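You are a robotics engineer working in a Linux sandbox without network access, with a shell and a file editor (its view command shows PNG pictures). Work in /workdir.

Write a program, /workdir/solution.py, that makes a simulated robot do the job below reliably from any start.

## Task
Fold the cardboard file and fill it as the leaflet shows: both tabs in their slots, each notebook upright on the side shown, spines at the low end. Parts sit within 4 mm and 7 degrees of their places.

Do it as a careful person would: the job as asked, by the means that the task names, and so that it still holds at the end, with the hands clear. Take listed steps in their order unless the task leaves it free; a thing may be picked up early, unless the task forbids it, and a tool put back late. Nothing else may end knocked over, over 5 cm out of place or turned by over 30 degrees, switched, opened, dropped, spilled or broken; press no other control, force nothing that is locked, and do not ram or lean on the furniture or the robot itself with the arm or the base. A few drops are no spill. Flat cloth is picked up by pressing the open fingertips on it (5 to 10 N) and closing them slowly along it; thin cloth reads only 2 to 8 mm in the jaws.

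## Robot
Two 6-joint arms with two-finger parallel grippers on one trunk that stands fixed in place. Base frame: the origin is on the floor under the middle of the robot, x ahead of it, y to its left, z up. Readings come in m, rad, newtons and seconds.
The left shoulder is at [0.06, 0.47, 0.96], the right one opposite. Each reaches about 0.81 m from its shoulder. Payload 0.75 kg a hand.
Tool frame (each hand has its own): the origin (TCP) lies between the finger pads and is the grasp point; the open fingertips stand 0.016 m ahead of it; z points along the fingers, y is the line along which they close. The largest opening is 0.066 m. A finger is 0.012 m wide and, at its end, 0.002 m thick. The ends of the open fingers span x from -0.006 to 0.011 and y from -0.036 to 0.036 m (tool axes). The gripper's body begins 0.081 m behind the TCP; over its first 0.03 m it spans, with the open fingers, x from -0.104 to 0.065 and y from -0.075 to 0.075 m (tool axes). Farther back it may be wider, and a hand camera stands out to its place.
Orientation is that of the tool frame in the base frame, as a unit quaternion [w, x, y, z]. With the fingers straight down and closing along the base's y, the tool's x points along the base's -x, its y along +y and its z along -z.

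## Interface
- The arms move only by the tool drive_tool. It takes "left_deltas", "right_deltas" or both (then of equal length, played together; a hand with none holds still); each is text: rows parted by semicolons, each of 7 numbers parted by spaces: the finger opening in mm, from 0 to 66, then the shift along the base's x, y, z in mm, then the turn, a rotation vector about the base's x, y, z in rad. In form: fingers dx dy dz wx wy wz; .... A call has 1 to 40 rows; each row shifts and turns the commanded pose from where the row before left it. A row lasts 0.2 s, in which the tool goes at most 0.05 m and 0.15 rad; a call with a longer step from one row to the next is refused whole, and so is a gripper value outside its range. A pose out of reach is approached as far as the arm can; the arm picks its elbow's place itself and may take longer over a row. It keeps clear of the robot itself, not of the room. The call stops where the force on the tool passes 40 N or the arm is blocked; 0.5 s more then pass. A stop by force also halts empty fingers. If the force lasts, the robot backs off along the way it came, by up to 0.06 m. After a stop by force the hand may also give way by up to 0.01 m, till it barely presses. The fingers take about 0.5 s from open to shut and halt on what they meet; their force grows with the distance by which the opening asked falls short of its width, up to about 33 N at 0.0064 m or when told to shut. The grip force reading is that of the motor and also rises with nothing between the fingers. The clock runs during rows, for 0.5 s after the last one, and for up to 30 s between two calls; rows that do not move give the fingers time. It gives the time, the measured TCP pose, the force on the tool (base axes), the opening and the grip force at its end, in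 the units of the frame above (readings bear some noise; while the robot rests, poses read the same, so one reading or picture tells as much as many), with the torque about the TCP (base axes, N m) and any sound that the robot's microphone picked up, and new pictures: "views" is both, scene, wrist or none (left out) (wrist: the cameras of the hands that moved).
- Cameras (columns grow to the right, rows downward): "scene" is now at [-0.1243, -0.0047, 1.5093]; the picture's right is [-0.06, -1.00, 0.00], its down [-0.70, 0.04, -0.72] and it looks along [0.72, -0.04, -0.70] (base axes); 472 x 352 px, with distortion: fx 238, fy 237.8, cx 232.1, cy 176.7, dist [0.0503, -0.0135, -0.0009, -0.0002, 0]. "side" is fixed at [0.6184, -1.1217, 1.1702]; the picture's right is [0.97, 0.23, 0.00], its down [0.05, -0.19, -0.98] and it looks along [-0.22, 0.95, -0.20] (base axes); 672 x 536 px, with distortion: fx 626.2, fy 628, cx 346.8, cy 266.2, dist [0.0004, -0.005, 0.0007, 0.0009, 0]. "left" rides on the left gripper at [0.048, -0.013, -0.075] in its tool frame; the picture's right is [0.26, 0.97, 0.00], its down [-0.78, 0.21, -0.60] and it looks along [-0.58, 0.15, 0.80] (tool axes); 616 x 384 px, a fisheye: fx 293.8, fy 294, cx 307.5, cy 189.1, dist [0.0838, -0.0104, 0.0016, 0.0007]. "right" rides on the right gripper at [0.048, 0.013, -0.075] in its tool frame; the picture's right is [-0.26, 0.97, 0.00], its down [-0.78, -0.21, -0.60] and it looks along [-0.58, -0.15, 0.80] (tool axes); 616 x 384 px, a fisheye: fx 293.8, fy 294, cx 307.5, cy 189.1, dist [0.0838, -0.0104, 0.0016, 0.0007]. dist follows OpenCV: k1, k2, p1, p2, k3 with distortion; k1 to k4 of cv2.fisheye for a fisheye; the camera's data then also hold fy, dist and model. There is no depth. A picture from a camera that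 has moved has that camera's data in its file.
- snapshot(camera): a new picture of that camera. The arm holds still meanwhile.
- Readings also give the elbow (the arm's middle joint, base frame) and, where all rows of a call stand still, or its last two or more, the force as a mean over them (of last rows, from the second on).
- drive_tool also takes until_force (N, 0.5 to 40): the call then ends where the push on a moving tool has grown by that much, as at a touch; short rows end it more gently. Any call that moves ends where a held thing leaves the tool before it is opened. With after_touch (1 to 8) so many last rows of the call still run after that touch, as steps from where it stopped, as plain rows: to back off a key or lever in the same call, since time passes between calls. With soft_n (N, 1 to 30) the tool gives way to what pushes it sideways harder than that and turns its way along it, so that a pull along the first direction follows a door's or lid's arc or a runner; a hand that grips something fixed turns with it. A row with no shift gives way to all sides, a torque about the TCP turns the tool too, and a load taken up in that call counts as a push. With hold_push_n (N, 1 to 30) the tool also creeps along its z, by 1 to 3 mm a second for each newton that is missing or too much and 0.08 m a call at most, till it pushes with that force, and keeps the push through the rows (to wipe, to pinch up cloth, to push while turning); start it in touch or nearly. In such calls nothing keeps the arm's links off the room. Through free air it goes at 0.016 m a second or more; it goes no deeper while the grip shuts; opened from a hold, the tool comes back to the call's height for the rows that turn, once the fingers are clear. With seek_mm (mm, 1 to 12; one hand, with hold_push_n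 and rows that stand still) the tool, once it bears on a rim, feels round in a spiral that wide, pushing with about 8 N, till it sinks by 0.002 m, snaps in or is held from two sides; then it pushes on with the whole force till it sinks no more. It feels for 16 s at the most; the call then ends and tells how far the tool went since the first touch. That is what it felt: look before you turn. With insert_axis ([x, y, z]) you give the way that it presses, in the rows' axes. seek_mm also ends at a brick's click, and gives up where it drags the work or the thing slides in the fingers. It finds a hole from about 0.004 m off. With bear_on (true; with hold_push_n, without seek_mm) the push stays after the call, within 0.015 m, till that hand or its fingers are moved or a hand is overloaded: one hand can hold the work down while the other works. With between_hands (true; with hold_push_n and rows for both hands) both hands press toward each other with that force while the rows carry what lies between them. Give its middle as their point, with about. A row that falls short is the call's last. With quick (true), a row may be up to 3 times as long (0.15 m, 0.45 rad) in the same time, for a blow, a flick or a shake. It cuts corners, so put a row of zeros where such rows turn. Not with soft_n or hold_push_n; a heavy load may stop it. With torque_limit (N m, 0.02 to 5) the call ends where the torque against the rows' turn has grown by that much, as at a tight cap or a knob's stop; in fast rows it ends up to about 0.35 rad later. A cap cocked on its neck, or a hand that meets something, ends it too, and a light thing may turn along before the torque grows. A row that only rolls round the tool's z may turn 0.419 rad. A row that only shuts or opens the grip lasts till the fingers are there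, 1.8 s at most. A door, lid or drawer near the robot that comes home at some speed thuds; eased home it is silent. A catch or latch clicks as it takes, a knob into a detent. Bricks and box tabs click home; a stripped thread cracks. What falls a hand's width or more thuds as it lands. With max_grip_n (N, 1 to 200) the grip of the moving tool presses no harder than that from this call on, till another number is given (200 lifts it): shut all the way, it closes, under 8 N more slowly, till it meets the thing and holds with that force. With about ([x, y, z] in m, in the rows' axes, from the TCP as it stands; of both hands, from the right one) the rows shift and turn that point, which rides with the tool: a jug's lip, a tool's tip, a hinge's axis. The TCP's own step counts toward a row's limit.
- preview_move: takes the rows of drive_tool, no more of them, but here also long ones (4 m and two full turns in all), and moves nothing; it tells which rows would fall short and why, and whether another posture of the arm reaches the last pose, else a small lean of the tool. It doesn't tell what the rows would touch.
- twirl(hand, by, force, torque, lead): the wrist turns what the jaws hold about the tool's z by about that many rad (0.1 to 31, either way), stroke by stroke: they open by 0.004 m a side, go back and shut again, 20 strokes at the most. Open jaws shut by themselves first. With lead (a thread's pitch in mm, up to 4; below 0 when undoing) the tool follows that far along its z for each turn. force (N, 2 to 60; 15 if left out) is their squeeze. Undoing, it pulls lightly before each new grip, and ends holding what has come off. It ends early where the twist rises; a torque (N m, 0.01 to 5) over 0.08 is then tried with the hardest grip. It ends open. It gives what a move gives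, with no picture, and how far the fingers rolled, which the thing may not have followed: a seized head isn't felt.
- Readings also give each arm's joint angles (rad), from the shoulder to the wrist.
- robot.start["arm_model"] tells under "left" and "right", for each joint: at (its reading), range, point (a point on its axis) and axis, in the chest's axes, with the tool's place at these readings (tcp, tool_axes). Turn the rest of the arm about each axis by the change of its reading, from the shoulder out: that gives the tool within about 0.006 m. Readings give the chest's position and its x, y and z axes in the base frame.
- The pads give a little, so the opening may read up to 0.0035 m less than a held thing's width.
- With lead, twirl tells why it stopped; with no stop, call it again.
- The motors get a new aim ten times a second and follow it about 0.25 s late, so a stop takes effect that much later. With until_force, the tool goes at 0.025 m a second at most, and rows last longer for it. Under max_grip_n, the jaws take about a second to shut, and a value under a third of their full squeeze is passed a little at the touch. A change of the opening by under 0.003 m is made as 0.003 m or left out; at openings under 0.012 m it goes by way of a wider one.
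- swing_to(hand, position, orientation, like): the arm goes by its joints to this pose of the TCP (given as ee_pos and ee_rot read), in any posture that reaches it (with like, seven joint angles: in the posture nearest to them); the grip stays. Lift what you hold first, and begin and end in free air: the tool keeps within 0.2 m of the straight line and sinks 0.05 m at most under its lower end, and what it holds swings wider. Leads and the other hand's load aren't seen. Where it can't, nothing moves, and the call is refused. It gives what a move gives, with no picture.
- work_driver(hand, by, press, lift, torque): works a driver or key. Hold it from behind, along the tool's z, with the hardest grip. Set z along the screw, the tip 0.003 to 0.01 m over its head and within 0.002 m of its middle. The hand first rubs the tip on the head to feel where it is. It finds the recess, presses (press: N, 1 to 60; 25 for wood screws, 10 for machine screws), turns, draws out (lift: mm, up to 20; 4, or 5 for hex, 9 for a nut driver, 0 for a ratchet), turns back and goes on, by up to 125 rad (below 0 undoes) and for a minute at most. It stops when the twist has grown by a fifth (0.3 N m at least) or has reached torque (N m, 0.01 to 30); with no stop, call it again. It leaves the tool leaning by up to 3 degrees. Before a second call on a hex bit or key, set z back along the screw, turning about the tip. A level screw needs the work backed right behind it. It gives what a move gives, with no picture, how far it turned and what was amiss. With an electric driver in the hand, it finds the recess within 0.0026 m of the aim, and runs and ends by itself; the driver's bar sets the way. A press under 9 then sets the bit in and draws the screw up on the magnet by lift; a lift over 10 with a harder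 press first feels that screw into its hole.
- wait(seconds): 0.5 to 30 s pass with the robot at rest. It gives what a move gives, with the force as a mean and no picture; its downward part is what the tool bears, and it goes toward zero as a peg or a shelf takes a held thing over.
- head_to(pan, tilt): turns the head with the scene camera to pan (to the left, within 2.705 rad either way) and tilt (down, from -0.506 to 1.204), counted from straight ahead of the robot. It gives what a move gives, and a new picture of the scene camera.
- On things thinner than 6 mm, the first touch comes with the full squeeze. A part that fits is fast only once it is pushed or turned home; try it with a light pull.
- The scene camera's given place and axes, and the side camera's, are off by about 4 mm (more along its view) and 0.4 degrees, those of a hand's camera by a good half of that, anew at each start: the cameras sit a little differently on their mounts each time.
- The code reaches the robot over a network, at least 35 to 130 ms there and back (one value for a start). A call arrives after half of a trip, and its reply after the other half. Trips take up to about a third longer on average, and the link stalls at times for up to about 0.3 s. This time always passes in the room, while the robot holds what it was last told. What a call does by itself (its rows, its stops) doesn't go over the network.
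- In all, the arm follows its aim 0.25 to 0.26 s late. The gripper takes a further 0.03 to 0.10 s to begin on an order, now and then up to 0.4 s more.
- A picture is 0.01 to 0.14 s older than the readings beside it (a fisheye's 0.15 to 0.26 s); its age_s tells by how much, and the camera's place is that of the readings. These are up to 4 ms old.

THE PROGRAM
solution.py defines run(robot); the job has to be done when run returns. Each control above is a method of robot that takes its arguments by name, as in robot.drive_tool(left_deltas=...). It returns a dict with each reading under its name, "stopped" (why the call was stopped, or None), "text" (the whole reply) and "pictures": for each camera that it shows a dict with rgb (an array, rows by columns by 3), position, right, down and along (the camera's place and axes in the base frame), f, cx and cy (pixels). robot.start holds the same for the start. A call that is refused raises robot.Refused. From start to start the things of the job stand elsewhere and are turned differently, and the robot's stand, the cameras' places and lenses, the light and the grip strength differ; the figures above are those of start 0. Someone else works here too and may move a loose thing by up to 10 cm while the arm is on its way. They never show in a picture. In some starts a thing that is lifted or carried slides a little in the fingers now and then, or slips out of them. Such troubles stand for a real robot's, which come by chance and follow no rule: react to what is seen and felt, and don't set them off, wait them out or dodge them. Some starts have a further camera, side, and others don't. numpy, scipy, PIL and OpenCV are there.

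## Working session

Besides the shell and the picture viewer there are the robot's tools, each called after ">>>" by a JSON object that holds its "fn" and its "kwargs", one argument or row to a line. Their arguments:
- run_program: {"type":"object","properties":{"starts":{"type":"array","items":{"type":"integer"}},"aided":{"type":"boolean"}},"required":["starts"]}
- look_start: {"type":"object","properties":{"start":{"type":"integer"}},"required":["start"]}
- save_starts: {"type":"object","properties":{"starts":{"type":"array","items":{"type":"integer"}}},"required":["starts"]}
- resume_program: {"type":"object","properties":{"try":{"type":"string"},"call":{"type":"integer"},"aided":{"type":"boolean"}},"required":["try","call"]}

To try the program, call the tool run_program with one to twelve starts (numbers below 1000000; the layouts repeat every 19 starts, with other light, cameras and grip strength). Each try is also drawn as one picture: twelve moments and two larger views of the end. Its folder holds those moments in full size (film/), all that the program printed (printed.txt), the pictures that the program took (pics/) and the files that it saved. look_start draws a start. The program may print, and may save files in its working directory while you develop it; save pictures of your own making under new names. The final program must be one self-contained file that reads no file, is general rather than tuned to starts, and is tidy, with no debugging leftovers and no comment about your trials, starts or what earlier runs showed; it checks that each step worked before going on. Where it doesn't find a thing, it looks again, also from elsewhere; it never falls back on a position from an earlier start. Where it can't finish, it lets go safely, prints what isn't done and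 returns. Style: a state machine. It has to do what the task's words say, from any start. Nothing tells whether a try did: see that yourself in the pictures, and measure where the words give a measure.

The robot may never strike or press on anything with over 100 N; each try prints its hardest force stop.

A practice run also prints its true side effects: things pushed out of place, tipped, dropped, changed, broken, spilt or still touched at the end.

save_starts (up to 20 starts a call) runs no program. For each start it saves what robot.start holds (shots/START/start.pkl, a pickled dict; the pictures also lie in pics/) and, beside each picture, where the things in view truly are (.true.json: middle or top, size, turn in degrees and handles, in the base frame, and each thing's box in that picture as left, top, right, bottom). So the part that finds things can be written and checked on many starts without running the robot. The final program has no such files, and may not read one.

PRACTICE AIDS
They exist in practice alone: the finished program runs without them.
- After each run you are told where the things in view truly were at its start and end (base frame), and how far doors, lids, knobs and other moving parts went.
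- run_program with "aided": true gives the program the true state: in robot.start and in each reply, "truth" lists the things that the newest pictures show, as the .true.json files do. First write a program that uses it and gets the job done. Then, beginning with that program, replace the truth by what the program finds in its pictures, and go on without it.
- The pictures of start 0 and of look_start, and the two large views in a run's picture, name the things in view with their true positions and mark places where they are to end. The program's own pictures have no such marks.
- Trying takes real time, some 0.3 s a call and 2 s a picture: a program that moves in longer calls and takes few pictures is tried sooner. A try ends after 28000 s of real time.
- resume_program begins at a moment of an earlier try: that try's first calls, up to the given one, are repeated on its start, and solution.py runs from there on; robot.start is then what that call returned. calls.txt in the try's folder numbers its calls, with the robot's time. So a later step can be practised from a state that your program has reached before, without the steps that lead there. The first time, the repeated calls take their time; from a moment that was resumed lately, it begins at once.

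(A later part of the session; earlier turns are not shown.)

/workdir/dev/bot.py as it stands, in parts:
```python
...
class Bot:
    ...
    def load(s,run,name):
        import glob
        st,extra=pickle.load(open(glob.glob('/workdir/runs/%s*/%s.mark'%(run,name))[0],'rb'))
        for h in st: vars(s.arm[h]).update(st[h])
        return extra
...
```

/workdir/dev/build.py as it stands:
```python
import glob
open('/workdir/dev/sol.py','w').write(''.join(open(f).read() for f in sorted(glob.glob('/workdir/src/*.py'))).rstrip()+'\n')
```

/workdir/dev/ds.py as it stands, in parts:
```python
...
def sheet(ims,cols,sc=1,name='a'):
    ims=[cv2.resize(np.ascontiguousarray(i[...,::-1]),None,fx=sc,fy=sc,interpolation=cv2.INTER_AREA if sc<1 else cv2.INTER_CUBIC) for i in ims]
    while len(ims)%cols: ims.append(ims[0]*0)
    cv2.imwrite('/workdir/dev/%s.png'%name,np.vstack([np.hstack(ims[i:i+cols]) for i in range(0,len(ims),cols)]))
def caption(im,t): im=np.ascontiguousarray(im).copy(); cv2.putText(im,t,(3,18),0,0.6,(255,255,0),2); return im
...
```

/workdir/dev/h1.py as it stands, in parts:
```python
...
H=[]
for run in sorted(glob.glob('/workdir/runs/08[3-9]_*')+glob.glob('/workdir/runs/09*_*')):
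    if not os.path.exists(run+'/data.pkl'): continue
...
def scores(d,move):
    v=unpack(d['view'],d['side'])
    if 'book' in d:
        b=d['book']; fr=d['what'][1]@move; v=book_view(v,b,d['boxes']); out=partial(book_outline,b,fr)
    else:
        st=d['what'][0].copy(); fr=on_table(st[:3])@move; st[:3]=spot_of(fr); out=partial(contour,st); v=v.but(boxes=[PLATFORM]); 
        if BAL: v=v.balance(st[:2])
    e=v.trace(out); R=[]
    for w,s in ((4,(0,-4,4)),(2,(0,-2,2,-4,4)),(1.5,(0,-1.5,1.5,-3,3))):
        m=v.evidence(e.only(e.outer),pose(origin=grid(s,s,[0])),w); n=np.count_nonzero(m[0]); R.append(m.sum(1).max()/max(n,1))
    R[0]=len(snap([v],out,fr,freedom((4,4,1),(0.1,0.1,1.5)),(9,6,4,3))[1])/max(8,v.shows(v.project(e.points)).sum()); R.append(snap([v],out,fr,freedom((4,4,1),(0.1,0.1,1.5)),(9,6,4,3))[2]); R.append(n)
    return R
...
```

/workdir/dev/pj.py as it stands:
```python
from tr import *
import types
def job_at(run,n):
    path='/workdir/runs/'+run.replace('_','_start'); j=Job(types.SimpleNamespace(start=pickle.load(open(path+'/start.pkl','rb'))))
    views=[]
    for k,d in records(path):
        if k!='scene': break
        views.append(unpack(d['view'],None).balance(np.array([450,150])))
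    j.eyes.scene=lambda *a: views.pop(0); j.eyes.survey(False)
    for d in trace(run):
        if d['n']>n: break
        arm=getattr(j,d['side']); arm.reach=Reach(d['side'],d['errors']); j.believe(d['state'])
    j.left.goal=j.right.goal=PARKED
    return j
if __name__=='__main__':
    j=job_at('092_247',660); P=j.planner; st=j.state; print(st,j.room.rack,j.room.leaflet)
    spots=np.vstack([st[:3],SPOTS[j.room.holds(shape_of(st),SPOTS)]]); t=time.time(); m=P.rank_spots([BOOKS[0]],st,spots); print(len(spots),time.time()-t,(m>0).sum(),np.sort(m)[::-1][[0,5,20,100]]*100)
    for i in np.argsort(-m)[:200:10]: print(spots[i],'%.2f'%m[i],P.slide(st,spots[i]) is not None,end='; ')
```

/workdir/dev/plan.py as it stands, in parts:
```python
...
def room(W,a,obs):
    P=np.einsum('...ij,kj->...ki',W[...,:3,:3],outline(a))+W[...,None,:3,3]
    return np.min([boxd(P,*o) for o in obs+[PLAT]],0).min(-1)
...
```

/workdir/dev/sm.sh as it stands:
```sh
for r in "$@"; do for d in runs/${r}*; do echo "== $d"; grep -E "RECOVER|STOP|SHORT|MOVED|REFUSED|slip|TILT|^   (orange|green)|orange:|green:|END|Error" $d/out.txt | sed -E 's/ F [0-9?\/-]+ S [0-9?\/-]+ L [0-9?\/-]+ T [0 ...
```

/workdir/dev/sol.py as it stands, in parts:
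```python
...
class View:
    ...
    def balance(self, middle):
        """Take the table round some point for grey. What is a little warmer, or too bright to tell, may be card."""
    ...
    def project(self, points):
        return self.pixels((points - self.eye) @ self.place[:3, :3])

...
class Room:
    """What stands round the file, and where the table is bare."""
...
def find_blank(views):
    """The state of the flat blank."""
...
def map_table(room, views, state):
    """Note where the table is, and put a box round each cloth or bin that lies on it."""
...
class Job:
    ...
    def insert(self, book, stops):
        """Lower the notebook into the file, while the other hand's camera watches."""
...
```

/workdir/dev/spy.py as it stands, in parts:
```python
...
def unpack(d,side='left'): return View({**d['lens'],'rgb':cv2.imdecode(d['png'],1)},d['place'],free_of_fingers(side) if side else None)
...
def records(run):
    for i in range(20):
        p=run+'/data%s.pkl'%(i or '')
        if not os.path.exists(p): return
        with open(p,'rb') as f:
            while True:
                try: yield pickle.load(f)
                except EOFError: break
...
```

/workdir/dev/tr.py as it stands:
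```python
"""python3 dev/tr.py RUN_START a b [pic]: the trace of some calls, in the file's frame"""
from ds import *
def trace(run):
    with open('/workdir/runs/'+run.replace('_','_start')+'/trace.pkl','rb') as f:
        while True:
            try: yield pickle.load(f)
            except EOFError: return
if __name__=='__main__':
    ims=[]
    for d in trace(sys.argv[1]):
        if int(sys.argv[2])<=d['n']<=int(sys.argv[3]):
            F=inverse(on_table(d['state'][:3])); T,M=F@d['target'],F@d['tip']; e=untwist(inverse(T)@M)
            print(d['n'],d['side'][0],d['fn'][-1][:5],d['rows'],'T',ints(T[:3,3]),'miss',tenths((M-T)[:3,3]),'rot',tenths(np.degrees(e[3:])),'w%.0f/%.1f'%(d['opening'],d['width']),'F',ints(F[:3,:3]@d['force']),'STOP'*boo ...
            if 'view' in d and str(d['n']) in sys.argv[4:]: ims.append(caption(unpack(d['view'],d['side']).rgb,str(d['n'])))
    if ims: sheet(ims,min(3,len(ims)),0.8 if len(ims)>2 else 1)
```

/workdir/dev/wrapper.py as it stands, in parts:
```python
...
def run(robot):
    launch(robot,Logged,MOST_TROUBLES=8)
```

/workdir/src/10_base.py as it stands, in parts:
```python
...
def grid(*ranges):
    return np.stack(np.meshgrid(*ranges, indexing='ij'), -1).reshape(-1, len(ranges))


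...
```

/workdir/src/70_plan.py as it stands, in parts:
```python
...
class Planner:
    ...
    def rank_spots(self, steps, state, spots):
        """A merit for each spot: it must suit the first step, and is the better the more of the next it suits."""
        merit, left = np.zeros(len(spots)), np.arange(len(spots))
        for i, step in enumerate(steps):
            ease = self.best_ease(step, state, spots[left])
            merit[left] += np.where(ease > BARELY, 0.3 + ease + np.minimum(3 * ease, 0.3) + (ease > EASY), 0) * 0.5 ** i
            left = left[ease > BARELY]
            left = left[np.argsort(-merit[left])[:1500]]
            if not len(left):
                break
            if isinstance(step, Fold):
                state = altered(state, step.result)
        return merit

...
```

```bash
cd /workdir; sed -n '/def roads/,$p' src/70_plan.py; cat solution.py; ls runs | tail -5; (timeout 570 python3 dev/pl3.py 0 1 11 3 7 14 > /tmp/pl3.txt); cat /tmp/pl3.txt | cut -c1-280
```

```text
    def roads(self, state):
        """The file's spot and those that it can be slid to, the way's length to each, and the one before it on the way."""
        shape = shape_of(state)
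        spots = SPOTS[self.room.supports(carry(on_table(SPOTS), shape[::2])).all(1)]
        gaps = self.room.leeway(shape, spots).min(1)
        spots, gaps = np.vstack([state[:3], spots[gaps > 15]]), np.r_[15, gaps[gaps > 15]]
        a, b = KDTree((spots * (1, 1, 2) + 360) % (3000, 3000, 720), boxsize=(3000, 3000, 720)).query_pairs(35, output_type='ndarray').T
        first = [i for i in np.argsort(spot_distance(spots, state[:3]))[1:80] if self.room.lets_through(shape, state[:3], spots[i])]
        a, b = np.r_[a[a > 0], np.zeros(len(first), int)], np.r_[b[a > 0], first].astype(int)
        lengths = spot_distance(spots[a], spots[b]) * np.maximum(3 - np.minimum(gaps[a], gaps[b]) / 15, 1)
        return spots, *dijkstra(csr_matrix((lengths, (a, b)), shape=(len(spots),) * 2), False, 0, True)

    def slide(self, state, road):
        """The arm and the script that take the file along a road of spots, straight if that is free; or None."""
        if self.room.lets_through(shape_of(state), road[0], road[-1]):
            road = road[0] + spot_way(road[0], road[-1]) * np.linspace(0, 1, 8)[:, None]
        scripts = ways_to_slide(state, inverse(on_table(road[0])) @ on_table(road))
        ways = ((arm, script) for arm in (self.left, self.right) for script in scripts)
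        return next((way for way in ways if way[1].margins(way[0], road[:1]).max() > 0.17), None)

    def relocation(self, steps, state, shunned):
        """The best slide that makes the next steps easier, or else one that leads toward it; None to stay."""
        def road_to(i):
            return road_to(before[i]) + [i] if i else [0]

        spots, lengths, before = self.roads(state)
        fair = np.isfinite(lengths) & self.room.holds(shape_of(state), spots) | (lengths == 0)
        merit = np.zeros(len(spots))
        merit[fair] = self.rank_spots(steps, state, spots[fair])
        for spot in shunned:
            merit[spot_distance(spots, spot) < 70] *= 0.3
        worth = merit - 2e-4 * lengths
        better = np.flatnonzero(worth > worth[0] + 0.04)
        better = better[np.argsort(-worth[better])]
        goals = [*better[:20], *better[20:620:6]]
        if self.best_ease(steps[0], state, spots[:1])[0] < FAIR:
            goals += [i for goal in better[:60:20] for i in road_to(goal)[-2:1:-1]]
        return next(filter(None, (self.slide(state, spots[road_to(i)]) for i in goals)), None)

import sys
sys.path.insert(0,'/workdir/dev')
from spy import *
def run(robot):
    launch(robot,Logged,MOST_TROUBLES=8)
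094_start256
095_start211
095_start233
095_start234
095_start235
0 [371 168 -71]: 1>l[420 140 -70] 5>l[440 100 -20] 10>l[360 320 -90] 13>l[400 280 -40] 16>l[380 100 -90] 22>l[320 20 140] 22:((60,-22),(0,160),(1))(0.22) 23:((82,-5),(0,212),(4))(0.15) 110s
1 [345 136 -70]: 0>l[400 80 -70] 4>l[460 60 -70] 7>l[360 80 -60] 10>l[320 220 -70] 12>l[420 140 -30] 14>l[400 220 -60] 15>l[380 20 -110] 21>l[380 20 10] 22:((75,-16),(0,160),(1))(0.31) 23:((72,0),(0,212),(2))(0.30) 63s
11 [365 313 -109]: 3>l[360 360 -90] 4>l[400 460 -120] 4:6(0.13) 8>l[360 420 -90] 16>l[380 240 -70] 18>l[380 120 90] 22>l[340 100 50] 22:((75,-16),(0,160),(0))(0.31) 23:((72,0),(0,212),(0))(0.36) 90s
3 [371 341 -88]: 2>l[380 160 -60] 4>l[420 180 -70] 5>l[340 460 -110] 10>l[360 460 -90] 16>l[380 240 -70] 18>l[360 120 80] 22>l[280 20 80] 22:((15,3),(0,160),(0))(0.41) 23:((15,3),(185,156),(0))(0.42) 102s
7 [389 322 -79]: 4>l[400 440 -120] 4:6(0.13) 8>l[360 420 -90] 16>l[380 240 -70] 18>l[360 120 80] 22>l[320 20 60] 22:((15,3),(0,160),(0))(0.39) 23:((30,5),(0,212),(0))(0.42) 93s
14 [361 249 -67]: 1>l[480 140 -30] 7>l[360 160 -70] 11>l[440 100 0] 14>l[420 220 -50] 15>l[380 120 -100] 19>l[360 80 100] 22:((75,-16),(0,160),(1))(0.30) 23:((72,0),(0,212),(1))(0.30) 87s
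```

```bash
cd /workdir; sed -i 's/0) \* 0.5 \*\* i/0) * 0.35 ** i/' src/70_plan.py; grep -n "0.35 \*\* i" src/70_plan.py; python3 dev/build.py; grep -lE "orange:|green:" runs/0[89]*/out.txt | while read f; do echo "$f $(grep -E '^ *[0-9]+ (orange|green|adjust)' $f | sed -E 's/ F [0-9?\/-]+ S [0-9?\/-]+ L [0-9?\/-]+ T [0-9?\/-]+//; s/\(file err[^)]*\)//g; s/@[-0-9,]+//; s/ +/ /g; s/:\(.*\)\(0\.[0-9]+\)//' | cut -c1-110 | head -5| tr '\n' '|')"; done | cut -c1-420
```

```text
88:            merit[left] += np.where(ease > BARELY, 0.3 + ease + np.minimum(3 * ease, 0.3) + (ease > EASY), 0) * 0.35 ** i
runs/080_start13/out.txt  713 orange:12(0.32) | 733 green:24(0.32) |
runs/080_start17/out.txt  751 orange:10(0.42) | 771 green:14(0.48) |
runs/081_start8/out.txt  663 orange:10(0.39) | 682 green:15(0.33) TILT 72 STOP the arm was blocked; the commanded pose is now the STOP the arm was blocked; |
runs/083_start213/out.txt  100 orange | 154 green RECOVER(the green notebook is not where it should be)| 179 green slip RECOVER(the green notebook slipped from the fingers)| 243 green RECOVER(the green notebook is not where it should be)|
runs/083_start214/out.txt  98 orange | 171 orange | 258 orange | 315 green RECOVER(the green notebook is not where it should be) RECOVER(the green notebook does not go down)| 329 green RECOVER(no room to green)|
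runs/083_start217/out.txt  128 orange | 155 green STOP the arm was blocked; the commanded pose is now the RECOVER(the green notebook met something)| 182 green STOP the arm was blocked; the commanded pose is now the RECOVER(the green notebook met something)| 235 orange | 320 orange |
runs/083_start224/out.txt  118 orange | 202 orange | 292 orange | 339 green RECOVER(the left hand finds no place to look from)|
runs/088_start230/out.txt  811 orange:(15, 3),(0, 160),0(0.39) MOVED? RECOVER(what the hand came for does not look as it did)| 869 orange:(15, 3),(0, 160),0(0.39) RECOVER(the orange notebook is not where it should be)| 886 orange:(30, 2),(0, 160),0(0.60) MOVED? RECOVER(what the hand came for does not look as it did)| 955 orange:(75, -16),(0, 160),0(0.43) v4 RECOVER(the orange notebook is not where it should be)|
runs/088_start232/out.txt  638 orange:(15, 3),(0, 160),0(0.40) MOVED? RECOVER(what the hand came for does not look as it did)| 734 orange:(30, 2),(0, 160),0(0.25) v3 | 760 green:(30, 5),(0, 212),0(0.60) MOVED? RECOVER(what the hand came for does not look as it did)| 833 green:(30, 5),(185, 156),0(0.70) RECOVER(the file is not where it was)| 949 green:(45, 5),(0, 212),0(0.28) |
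runs/088_start241/out.txt  825 orange:(75, -16),(0, 160),3(0.31) | 896 green:(82, -5),(0, 212),2(0.31) RECOVER(the file is not where it was)|
runs/091_start213/out.txt  659 orange:(15, 3),(0, 160),0(0.41) LOST STOP the arm was blocked stopped (left hand): the arm was blocked (h|
runs/091_start243/out.txt  843 orange:(15, 3),(0, 160),0(0.42) | 895 green:(15, 3),(185, 156),0(0.51) TILT 99 LOST REFUSED swing_to it found no way there; nothing moved REFUS| 972 green:(30, 5),(0, 212),0(0.69) LOST STOP the arm was blocked; the commanded pose is now the stopped (left|
runs/091_start244/out.txt  824 orange:(75, -16),(0, 160),0(0.39) | 861 green:(72, 0),(0, 212),2(0.33) LOST STOP the arm was blocked; the commanded pose is now the stopped (left|
runs/091_start247/out.txt  759 orange:(75, -16),(0, 160),1(0.26) | 798 green:(82, -5),(0, 212),4(0.10) LOST STOP the arm was blocked; the commanded pose is now the stopped (lef|
runs/092_start213/out.txt  784 orange:(15, 3),(0, 160),0(0.41) | 876 green:(15, 3),(185, 156),0(0.48) |
runs/092_start250/out.txt  905 orange:(15, 3),(0, 160),0(0.40) v4 | 999 green:(15, 3),(185, 156),0(0.45) |
runs/094_start247/out.txt  738 orange:(75, -16),(0, 160),1(0.23) v4 | 826 green:(82, -5),(0, 212),4(0.11) |
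runs/094_start248/out.txt  771 orange:(75, -16),(0, 160),1(0.39) | 795 orange v4 RECOVER(no room to put the orange notebook in its place)| 814 orange RECOVER(no room to put the orange notebook in its place)| 949 green:(82, -5),(0, 212),1(0.36) v4 RECOVER(the green notebook does not go into the file)| 970 green e3 RECOVER(no room to put the green notebook in its place)|
runs/094_start256/out.txt  890 orange:(88, -14),(0, 160),0(0.34) | 995 green:(82, -5),(0, 212),1(0.25) |
runs/095_start211/out.txt  710 orange:(15, 3),(0, 160),0(0.41) | 798 green:(45, 5),(0, 212),0(0.35) |
runs/095_start233/out.txt  719 orange:(15, 3),(0, 160),0(0.40) | 809 green:(15, 3),(185, 156),0(0.41) |
runs/095_start234/out.txt  745 orange:(15, 3),(0, 160),0(0.40) | 846 green:(30, 5),(0, 212),0(0.43) |
runs/095_start235/out.txt  832 orange:(15, 3),(0, 160),0(0.37) | 921 green:(45, 5),(0, 212),0(0.55) |
```

```bash
cd /workdir; sed -i "s#glob.glob('/workdir/runs/08\[3-9\]_\*')+glob.glob('/workdir/runs/09\*_\*')#glob.glob('/workdir/runs/09[4-9]_*')+glob.glob('/workdir/runs/1*_*')#" dev/h1.py; sed -i "s/v=v.but(boxes=\[PLATFORM\]); /v=v.but(boxes=d['boxes']); /" dev/h1.py; python3 dev/h1.py | cut -c1-900 | grep -v "^  true" ; python3 - <<'E'
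import pickle,numpy as np
R=pickle.load(open('/tmp/H.pkl','rb')); print(len(R),np.percentile(R[:,0,0],[0,1,2,5,10,50]).round(2),np.percentile(R[:,1:,0],[50,75,90,95,98,100]).round(2))
E
```

```text
book 14
file 208
[('094_248:35', 26), ('095_211:29', 8), ('095_235:27', 12), ('095_235:43', 15), ('095_235:51', 52)]
[('094_256:13', 'lift second si', [0.33, -0.38, -0.38, 0.34, 223.0]), ('094_256:16', 'raise first si', [0.23, -0.44, -0.46, 0.23, 204.0]), ('094_256:21', 'slide l 360,26', [0.27, -0.33, -0.33, 0.3, 236.0]), ('094_256:67', 'orange:(88, -1', [0.45, -0.0, -0.0, 0.17, 11.0])]
227 [0.23 0.36 0.51 0.59 0.7  0.89] [0.1  0.16 0.24 0.32 0.47 1.17]
```

>>> {"fn": "run_program", "kwargs": {
  "starts": [236,238,239,240],
  "aided": true
}}

```text
start 236: the program ran to its end; ended at 2137 s after 1002 calls; force stops 0; side effects: none; picture: runs/096_start236/film.png
truly, at the start (base frame, m): cardboard file middle [0.306, 0.155, 0.741], turned -50.0 degrees; orange notebook middle [0.618, -0.105, 0.842], turned 55.0 degrees; green notebook middle [0.676, -0.147, 0.855], turned 55.0 degrees; cardboard file first side tall ear middle [0.306, 0.015, 0.741], turned to 0.0 degrees (shut 90.0, open 0.0); cardboard file tall wall top middle [0.449, -0.015, 0.741], turned to -0.0 degrees (shut 90.0, open 0.0); cardboard file tall inner wall middle [0.489, -0.063, 0.741], turned to -0.0 degrees (shut 90.0, open 0.0); cardboard file tall outer wall middle [0.408, 0.034, 0.741], turned to 0.0 degrees (shut 90.0, open 0.0); cardboard file second side middle [0.376, 0.199, 0.741], turned to -0.0 degrees (shut 90.0, open 0.0); cardboard file first side middle [0.251, 0.094, 0.741], turned to -0.0 degrees (shut 90.0, open 0.0); cardboard file second side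 low ear middle [0.282, 0.275, 0.741], turned to 0.0 degrees (shut 90.0, open 0.0); cardboard file low outer wall middle [0.225, 0.252, 0.741], turned to 0.0 degrees (shut 90.0, open 0.0); cardboard file first side low ear middle [0.193, 0.2, 0.741], turned to 0.0 degrees (shut 90.0, open 0.0); cardboard file second side tall ear middle [0.444, 0.131, 0.741], turned to 0.0 degrees (shut 90.0, open 0.0); cardboard file low wall top middle [0.204, 0.277, 0.741], turned to -0.0 degrees (shut 90.0, open 0.0); cardboard file low inner wall middle [0.184, 0.301, 0.741], turned to -0.0 degrees (shut 90.0, open 0.0); notebook rack middle [0.647, -0.126, 0.775], turned -35.0 degrees
truly, at the end (base frame, m): cardboard file middle [0.335, -0.004, 0.741], turned 0.0 degrees; orange notebook middle [0.335, -0.017, 0.835], turned 0.0 degrees; green notebook middle [0.603, -0.247, 0.852], turned 54.0 degrees; file leaflet middle [0.6, 0.36, 0.873], turned -54.0 degrees; blue cloth middle [0.389, 0.672, 0.761], its own corners [[0.342, 0.766, 0.741], [0.367, 0.656, 0.741], [0.441, 0.544, 0.741], [0.426, 0.773, 0.744]], 24% lying open
truly, parts that move: cardboard file first side tall ear turns from 90 (shut) to 0 (open) degrees: 0 at the start, -1.1 to 118.8 on the way, 89 at the end; cardboard file tall wall top turns from 90 (shut) to 0 (open) degrees: -0 at the start, -0.4 to 157.2 on the way, 94.9 at the end; cardboard file tall inner wall turns from 90 (shut) to 0 (open) degrees: -0 at the start, -0.2 to 102.8 on the way, 84.7 at the end; cardboard file tall outer wall turns from 90 (shut) to 0 (open) degrees: 0 at the start, -1.1 to 90.8 on the way, 89.8 at the end; cardboard file second side turns from 90 (shut) to 0 (open) degrees: -0 at the start, -0.1 to 123.4 on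 the way, 90.6 at the end; cardboard file first side turns from 90 (shut) to 0 (open) degrees: -0 at the start, -0 to 122.2 on the way, 90.6 at the end; cardboard file second side low ear turns from 90 (shut) to 0 (open) degrees: 0 at the start, 0 to 118.7 on the way, 89 at the end; cardboard file low outer wall turns from 90 (shut) to 0 (open) degrees: 0 at the start, -2.3 to 97.2 on the way, 89.5 at the end
Trouble: the file is not where it should be
Trouble: the green notebook slipped from the fingers
Trouble: the green notebook is not where it should be
Trouble: the green notebook is not where it should be
Trouble: the green notebook is not where it should be
Trouble: the green notebook is not where it should be
Trouble: the green notebook is not where it should be
Not done: put the green notebook in its place.

start 238: the program ran to its end; ended at 1693 s after 769 calls; force stops 0; side effects: do clips was pushed out of place; picture: runs/096_start238/film.png
truly, at the start (base frame, m): cardboard file middle [0.516, 0.28, 0.741], turned -122.0 degrees; orange notebook middle [0.425, -0.144, 0.842], turned 24.0 degrees; green notebook middle [0.454, -0.209, 0.855], turned 24.0 degrees; cardboard file tall outer wall middle [0.432, 0.146, 0.741], turned to 0.0 degrees (shut 90.0, open 0.0); cardboard file first side tall ear middle [0.383, 0.237, 0.741], turned to 0.0 degrees (shut 90.0, open 0.0); cardboard file tall wall top middle [0.398, 0.092, 0.741], turned to -0.0 degrees (shut 90.0, open 0.0); cardboard file tall inner wall middle [0.365, 0.039, 0.741], turned to -0.0 degrees (shut 90.0, open 0.0); cardboard file first side middle [0.441, 0.314, 0.741], turned to -0.0 degrees (shut 90.0, open 0.0); cardboard file second side tall ear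 middle [0.535, 0.141, 0.741], turned to 0.0 degrees (shut 90.0, open 0.0); cardboard file second side middle [0.579, 0.227, 0.741], turned to -0.0 degrees (shut 90.0, open 0.0); blue plug middle [0.582, -0.579, 0.746], turned 0.0 degrees; cardboard file first side low ear middle [0.524, 0.402, 0.741], turned to 0.0 degrees (shut 90.0, open 0.0); cardboard file second side low ear middle [0.623, 0.34, 0.741], turned to 0.0 degrees (shut 90.0, open 0.0); cardboard file low outer wall middle [0.584, 0.387, 0.741], turned to 0.0 degrees (shut 90.0, open 0.0); cardboard file low wall top middle [0.601, 0.414, 0.741], turned to -0.0 degrees (shut 90.0, open 0.0); green plug middle [0.68, -0.577, 0.746], turned 0.0 degrees
truly, at the end (base frame, m): cardboard file middle [0.454, 0.301, 0.091], turned -85.0 degrees; orange notebook middle [0.425, -0.144, 0.842], turned 24.0 degrees; green notebook middle [0.454, -0.209, 0.855], turned 24.0 degrees; blue plug middle [0.582, -0.579, 0.746], turned 0.0 degrees
truly, parts that move: cardboard file tall outer wall turns from 90 (shut) to 0 (open) degrees: 0 at the start, -0.9 to 90.7 on the way, 89.8 at the end; cardboard file first side tall ear turns from 90 (shut) to 0 (open) degrees: 0 at the start, 0 to 118.7 on the way, 89.1 at the end; cardboard file tall wall top turns from 90 (shut) to 0 (open) degrees: -0 at the start, -0.1 to 157 on the way, 94.6 at the end; cardboard file tall inner wall turns from 90 (shut) to 0 (open) degrees: -0 at the start, -0.1 to 99.4 on the way, 85 at the end; cardboard file first side turns from 90 (shut) to 0 (open) degrees: -0 at the start, -0 to 122.2 on the way, 90.1 at the end; cardboard file second side tall ear turns from 90 (shut) to 0 (open) degrees: 0 at the start, -2 to 116.9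 on the way, 89 at the end; cardboard file second side turns from 90 (shut) to 0 (open) degrees: -0 at the start, -0.1 to 124.3 on the way, 90.6 at the end; cardboard file first side low ear turns from 90 (shut) to 0 (open) degrees: 0 at the start, 0 to 120.8 on the way, 89 at the end
Trouble: the file is not where it should be
Trouble: the file is not where it should be
Trouble: the file is not where it should be
Trouble: the file is not where it should be
Trouble: the file is not where it should be
Trouble: the file is not where it should be
Trouble: the file is not where it should be
Trouble: the file is not where it should be
Trouble: the file is not where it should be
Not done: put the orange notebook in its place; put the green notebook in its place.

start 239: the program ran to its end; ended at 1656 s after 915 calls; force stops 0; side effects: none; picture: runs/096_start239/film.png
truly, at the start (base frame, m): cardboard file middle [0.373, 0.308, 0.741], turned -109.0 degrees; orange notebook middle [0.428, -0.084, 0.842], turned -30.0 degrees; green notebook middle [0.393, -0.146, 0.855], turned -30.0 degrees; cardboard file second side middle [0.446, 0.271, 0.741], turned to -0.0 degrees (shut 90.0, open 0.0); cardboard file second side tall ear middle [0.422, 0.177, 0.741], turned to 0.0 degrees (shut 90.0, open 0.0); cardboard file tall outer wall middle [0.321, 0.159, 0.741], turned to 0.0 degrees (shut 90.0, open 0.0); cardboard file first side middle [0.292, 0.324, 0.741], turned to -0.0 degrees (shut 90.0, open 0.0); cardboard file first side tall ear middle [0.252, 0.236, 0.741], turned to 0.0 degrees (shut 90.0, open 0.0); cardboard file tall wall top middle [0.3, 0.099, 0.741], turned to -0.0 degrees (shut 90.0, open 0.0); cardboard file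 second side low ear middle [0.463, 0.39, 0.741], turned to 0.0 degrees (shut 90.0, open 0.0); blue plug middle [0.432, -0.529, 0.746], turned 0.0 degrees; cardboard file first side low ear middle [0.352, 0.429, 0.741], turned to 0.0 degrees (shut 90.0, open 0.0); cardboard file low outer wall middle [0.414, 0.428, 0.741], turned to 0.0 degrees (shut 90.0, open 0.0); file leaflet middle [0.662, 0.267, 0.873], turned -81.0 degrees; cardboard file low wall top middle [0.425, 0.458, 0.741], turned to -0.0 degrees (shut 90.0, open 0.0); green plug middle [0.53, -0.527, 0.746], turned 0.0 degrees
truly, at the end (base frame, m): cardboard file middle [0.355, 0.091, 0.741], turned 50.0 degrees; orange notebook middle [0.364, 0.083, 0.835], turned 50.0 degrees; green notebook middle [0.345, 0.099, 0.848], turned 50.0 degrees; blue plug middle [0.432, -0.529, 0.746], turned 0.0 degrees; green plug middle [0.53, -0.527, 0.746], turned 0.0 degrees; cardboard file tall wall top middle [0.416, 0.163, 0.862], turned to 94.4 degrees (shut 90.0, open 0.0); green plug middle [0.582, -0.535, 0.746], turned 0.0 degrees; file leaflet middle [0.666, 0.265, 0.873], turned -82.0 degrees; cardboard file second side tall ear middle [0.402, 0.174, 0.8], turned to 89.0 degrees (shut 90.0, open 0.0); cardboard file tall outer wall middle [0.418, 0.165, 0.802], turned to 89.8 degrees (shut 90.0, open 0.0); cardboard file tall inner wall middle [0.413, 0.16, 0.803], turned to 85.2 degrees (shut 90.0, open 0.0)
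truly, parts that move: cardboard file second side turns from 90 (shut) to 0 (open) degrees: -0 at the start, -0.1 to 124.9 on the way, 90.5 at the end; cardboard file second side tall ear turns from 90 (shut) to 0 (open) degrees: 0 at the start, -0.2 to 117.9 on the way, 89 at the end; cardboard file tall outer wall turns from 90 (shut) to 0 (open) degrees: 0 at the start, -0.9 to 90.8 on the way, 89.8 at the end; cardboard file first side turns from 90 (shut) to 0 (open) degrees: -0 at the start, -0 to 122 on the way, 89.5 at the end; cardboard file first side tall ear turns from 90 (shut) to 0 (open) degrees: 0 at the start, -0.8 to 119 on the way, 89 at the end; cardboard file tall wall top turns from 90 (shut) to 0 (open) degrees: -0 at the start, -0.4 to 156.9 on the way, 94.4 at the end; cardboard file second side low ear turns from 90 (shut) to 0 (open) degrees: 0 at the start, 0 to 117 on the way, 89 at the end; cardboard file first side low ear turns from 90 (shut) to 0 (open) degrees: 0 at the start, 0 to 120.7 on the way, 89 at the end
The file is folded and filled.

start 240: the program ran to its end; ended at 2071 s after 1026 calls; force stops 1, the hardest at 47 N; side effects: none; picture: runs/096_start240/film.png
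truly, at the start (base frame, m): cardboard file middle [0.368, 0.283, 0.741], turned -107.0 degrees; orange notebook middle [0.339, -0.138, 0.842], turned 1.0 degrees; green notebook middle [0.34, -0.21, 0.855], turned 1.0 degrees; notebook rack middle [0.339, -0.174, 0.775], turned -89.0 degrees; cardboard file first side middle [0.287, 0.296, 0.741], turned to -0.0 degrees (shut 90.0, open 0.0); cardboard file tall inner wall middle [0.283, 0.012, 0.741], turned to -0.0 degrees (shut 90.0, open 0.0); cardboard file first side tall ear middle [0.25, 0.207, 0.741], turned to 0.0 degrees (shut 90.0, open 0.0); cardboard file second side middle [0.443, 0.248, 0.741], turned to -0.0 degrees (shut 90.0, open 0.0); cardboard file tall outer wall middle [0.321, 0.132, 0.741], turned to -0.0 degrees (shut 90.0, open 0.0); cardboard file second side tall ear middle [0.422, 0.154, 0.741], turned to 0.0 degrees (shut 90.0, open 0.0); cardboard file tall wall top middle [0.302, 0.071, 0.741], turned to -0.0 degrees (shut 90.0, open 0.0); cardboard file first side low ear middle [0.344, 0.403, 0.741], turned to 0.0 degrees (shut 90.0, open 0.0); cardboard file second side low ear middle [0.456, 0.368, 0.741], turned to 0.0 degrees (shut 90.0, open 0.0); cardboard file low outer wall middle [0.406, 0.404, 0.741], turned to 0.0 degrees (shut 90.0, open 0.0); cardboard file low wall top middle [0.416, 0.435, 0.741], turned to -0.0 degrees (shut 90.0, open 0.0); cardboard file low inner wall middle [0.425, 0.465, 0.741], turned to -0.0 degrees (shut 90.0, open 0.0)
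truly, at the end (base frame, m): cardboard file middle [0.411, 0.029, 0.741], turned 70.0 degrees; orange notebook middle [0.426, 0.024, 0.835], turned 70.0 degrees; green notebook middle [0.4, 0.032, 0.848], turned 70.0 degrees; blue plug middle [0.482, -0.579, 0.746], turned 0.0 degrees; green plug middle [0.58, -0.577, 0.746], turned 0.0 degrees; cardboard file tall wall top middle [0.443, 0.117, 0.863], turned to 87.8 degrees (shut 90.0, open 0.0); green plug middle [0.632, -0.585, 0.746], turned 0.0 degrees
truly, parts that move: cardboard file first side turns from 90 (shut) to 0 (open) degrees: -0 at the start, -0 to 122.2 on the way, 90.6 at the end; cardboard file tall inner wall turns from 90 (shut) to 0 (open) degrees: -0 at the start, -0.3 to 98.3 on the way, 91.8 at the end; cardboard file first side tall ear turns from 90 (shut) to 0 (open) degrees: 0 at the start, -3.8 to 118.9 on the way, 89 at the end; cardboard file second side turns from 90 (shut) to 0 (open) degrees: -0 at the start, -0 to 124.8 on the way, 90.6 at the end; cardboard file tall outer wall turns from 90 (shut) to 0 (open) degrees: -0 at the start, -0.9 to 91 on the way, 89.8 at the end; cardboard file second side tall ear turns from 90 (shut) to 0 (open) degrees: 0 at the start, 0 to 117.3 on the way, 89 at the end; cardboard file tall wall top turns from 90 (shut) to 0 (open) degrees: -0 at the start, -0.3 to 156.8 on the way, 87.8 at the end; cardboard file first side low ear turns from 90 (shut) to 0 (open) degrees: 0 at the start, 0 to 120.8 on the way, 89 at the end
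Trouble: the hand met something on its way to the card
The file is folded and filled.
```

```bash
cd /workdir; sh dev/sm.sh 096_start236 096_start238 096_start240 | grep -v " l2 \| held2" | head -60; echo; grep -B3 -A1 -m1 "LOST" runs/096_start238/out.txt | cut -c1-230; grep -B2 -A2 -m1 "LOST" runs/096_start236/out.txt | cut -c1-230
```

```text
== runs/096_start236
 189 (look) @407,121,-82 v4 RECOVER(the file is not where it should be)
 596 latch low wall:0(0.45) @424,39,-110 v4 slip click slip
 688 latch tall wall:4(0.32) @429,37,-111 slip slip click
 orange r2 err -1.5,0.2,-1.1 yaw 0.1 
 849 orange:(88, -14),(0, 160),0(0.39) @337,-0,-1 (file err -0.3,1.1,0.1) (file err -0.3,1.3,0.0 v3)
 green r2 err -1.3,0.1,-1.4 yaw 0.0 
 878 green:(60, 3),(0, 212),2(0.39) @337,-0,-1 (file err -0.8,1.1,-0.2) slip RECOVER(the green notebook slipped from the fingers)
 green r4 tilt 5.0 FAILED 
 901 (look) @337,-0,-1 (file err -0.3,0.9,-0.0) RECOVER(the green notebook is not where it should be)
 green r4 tilt 5.0 FAILED 
 923 (look) @337,-0,-1 (file err -0.3,0.7,-0.2) RECOVER(the green notebook is not where it should be)
 green r4 tilt 5.0 FAILED 
 947 (look) @337,-0,-1 (file err -0.3,0.7,-0.2) RECOVER(the green notebook is not where it should be)
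 green r4 tilt 5.0 FAILED 
 971 (look) @337,-0,-1 (file err 0.3,1.1,0.1) RECOVER(the green notebook is not where it should be)
 green r4 tilt 5.0 FAILED 
 995 (look) @337,-0,-1 (file err -0.8,1.3,-0.3) RECOVER(the green notebook is not where it should be)
END (look) sim 2137 real 2413 cpu 727
== runs/096_start238
 515 latch low wall:0(0.40) @428,106,-127 slip slip slip click
 621 latch tall wall:0(0.35) @443,202,121 slip click
 681 slide l 300,20,110 @445,204,121 TILT 99 LOST thud, thud
 693 (look) @445,204,121 TILT 99 LOST RECOVER(the file is not where it should be)
 702 (look) @445,204,121 TILT 99 LOST RECOVER(the file is not where it should be)
 715 (look) @445,204,121 TILT 99 LOST RECOVER(the file is not where it should be)
 724 (look) @445,204,121 TILT 99 LOST RECOVER(the file is not where it should be)
 737 (look) @445,204,121 TILT 99 LOST RECOVER(the file is not where it should be)
 746 (look) @445,204,121 TILT 99 LOST RECOVER(the file is not where it should be)
 758 (look) @445,204,121 TILT 99 LOST RECOVER(the file is not where it should be)
 767 (look) @445,204,121 TILT 99 LOST RECOVER(the file is not where it should be)
END (look) sim 1693 real 1950 cpu 629
== runs/096_start240
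 475 latch low wall:0(0.34) @370,85,-145 TILT 12 e4 yaw+6 !lwt+56,liw+87 v4 thud
 537 latch low wall:1(0.09) @357,161,-130 v3 STOP the force on the tool passed its limit at 47 N RECOVER(the hand met something on its way to the card)
 626 latch low wall:0(0.44) @527,178,-70 slip slip click slip
 730 latch tall wall:0(0.35) @400,118,101 slip slip click
 orange r2 err -1.3,0.6,0.1 yaw -0.3 
 910 orange:(30, 2),(0, 160),0(0.27) @422,42,71 v4 (file err 0.1,-0.1,0.2 v4) (file err 0.0,-0.2,0.2 v4)
 green r2 err -1.3,0.1,-0.9 yaw -0.1 
1010 green:(45, 5),(0, 212),0(0.32) @422,42,71 (file err 0.3,-0.6,0.0) (file err 0.0,-0.6,0.4 v4)
 orange l4 @0.7,-1.2,-0.5 yaw -0.1 err -0.6,-0.0,0.2 yaw 0.1 
END (look) sim 2071 real 2353 cpu 639

 621 latch tall wall:0(0.35)      @443,202,121 F 54/87/86 S 54/87/86 L 87/82/97 T 86/95/85 slip click
 641 stand first side:2(0.39)     @443,203,121 F 90/89/89 S 54/89/89 L 90/82/97 T 90/95/85 
 662 stand second side:0(0.53)    @445,204,121 F 90/89/89 S 91/89/89 L 90/82/97 T 90/95/85 
 681 slide l 300,20,110           @445,204,121 F 90?/89?/89? S 91?/89?/89? L 90?/82?/97? T 90?/95?/85? TILT 99 LOST thud, thud
 693 (look)                       @445,204,121 F 90?/89?/89? S 91?/89?/89? L 90?/82?/97? T 90?/95?/85? TILT 99 LOST RECOVER(the file is not where it should be)
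 129 lift first side:4(0.27)      @401,132,-81 F 20/29/0 S 1/0/0 L 0/0/0 T 0/0/0 v4 
 148 lift second low ear:0(0.42)  @403,129,-81 F 20/29/0 S 0/29/0 L 0/0/0 T 0/0/0 
 177 lift second side:4(0.27)     @407,121,-82 F 20/29/0 S 21/29/0 L 0/0/0 T 0/0/0 LOST 
 189 (look)                       @407,121,-82 F 20/29/0 S 21/29/0 L 0/0/0 T 0/0/0 v4 RECOVER(the file is not where it should be)
 209 slide l 460,100,-80          @466,97,-80 F 20/29/0 S 21/29/0 L 0/0/-1 T 0/0/0? v3 
```

View /workdir/runs/096_start238/film.png

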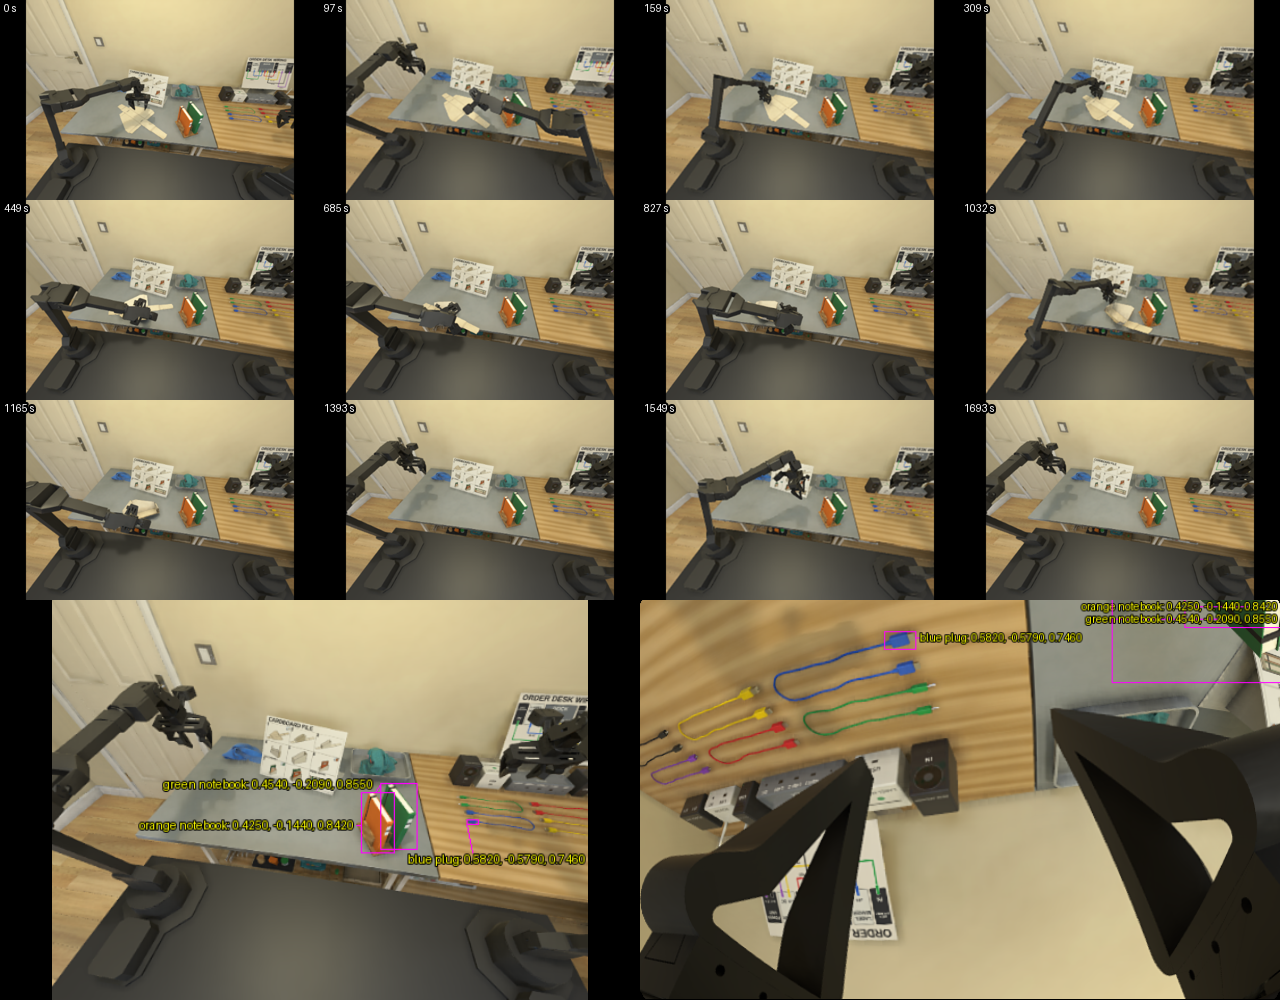

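```bash
cd /workdir; cat > dev/tb.py <<'E'
"""table maps: python3 dev/tb.py RUN..."""
from pj import *
def views_of(run):
    V=[]
    for k,d in records('/workdir/runs/'+run.replace('_','_start')):
        if k!='scene': break
        V.append(unpack(d['view'],None).balance(np.array([450,150])))
    return V[::-1]
def rect(v,sc=2.5):
    P=np.insert(grid(np.arange(1000,100,-sc),np.arange(800,-600,-sc)),2,TABLE,1); q=v.project(P).reshape(int(900/sc),-1,2).astype(np.float32)
    return cv2.remap(v.rgb,q[...,0],q[...,1],cv2.INTER_LINEAR)
def show(run,k=0):
    V=views_of(run); room=Room(); st=find_blank(V); map_table(room,V,st); im=rect(V[k])
    from scipy.ndimage import binary_erosion
    c=Room.CORNER+10*np.argwhere(room.bare&~binary_erosion(room.bare))
    for x,y in c: cv2.circle(im,(int((800-y)/2.5),int((1000-x)/2.5)),1,(255,0,0),-1)
    return caption(im,run)
if __name__=='__main__': sheet([show(r) for r in sys.argv[1:]],3,0.9)
E
python3 dev/tb.py 096_238 096_239 096_236 095_211 095_233 094_256
```

```text
(no output)
```

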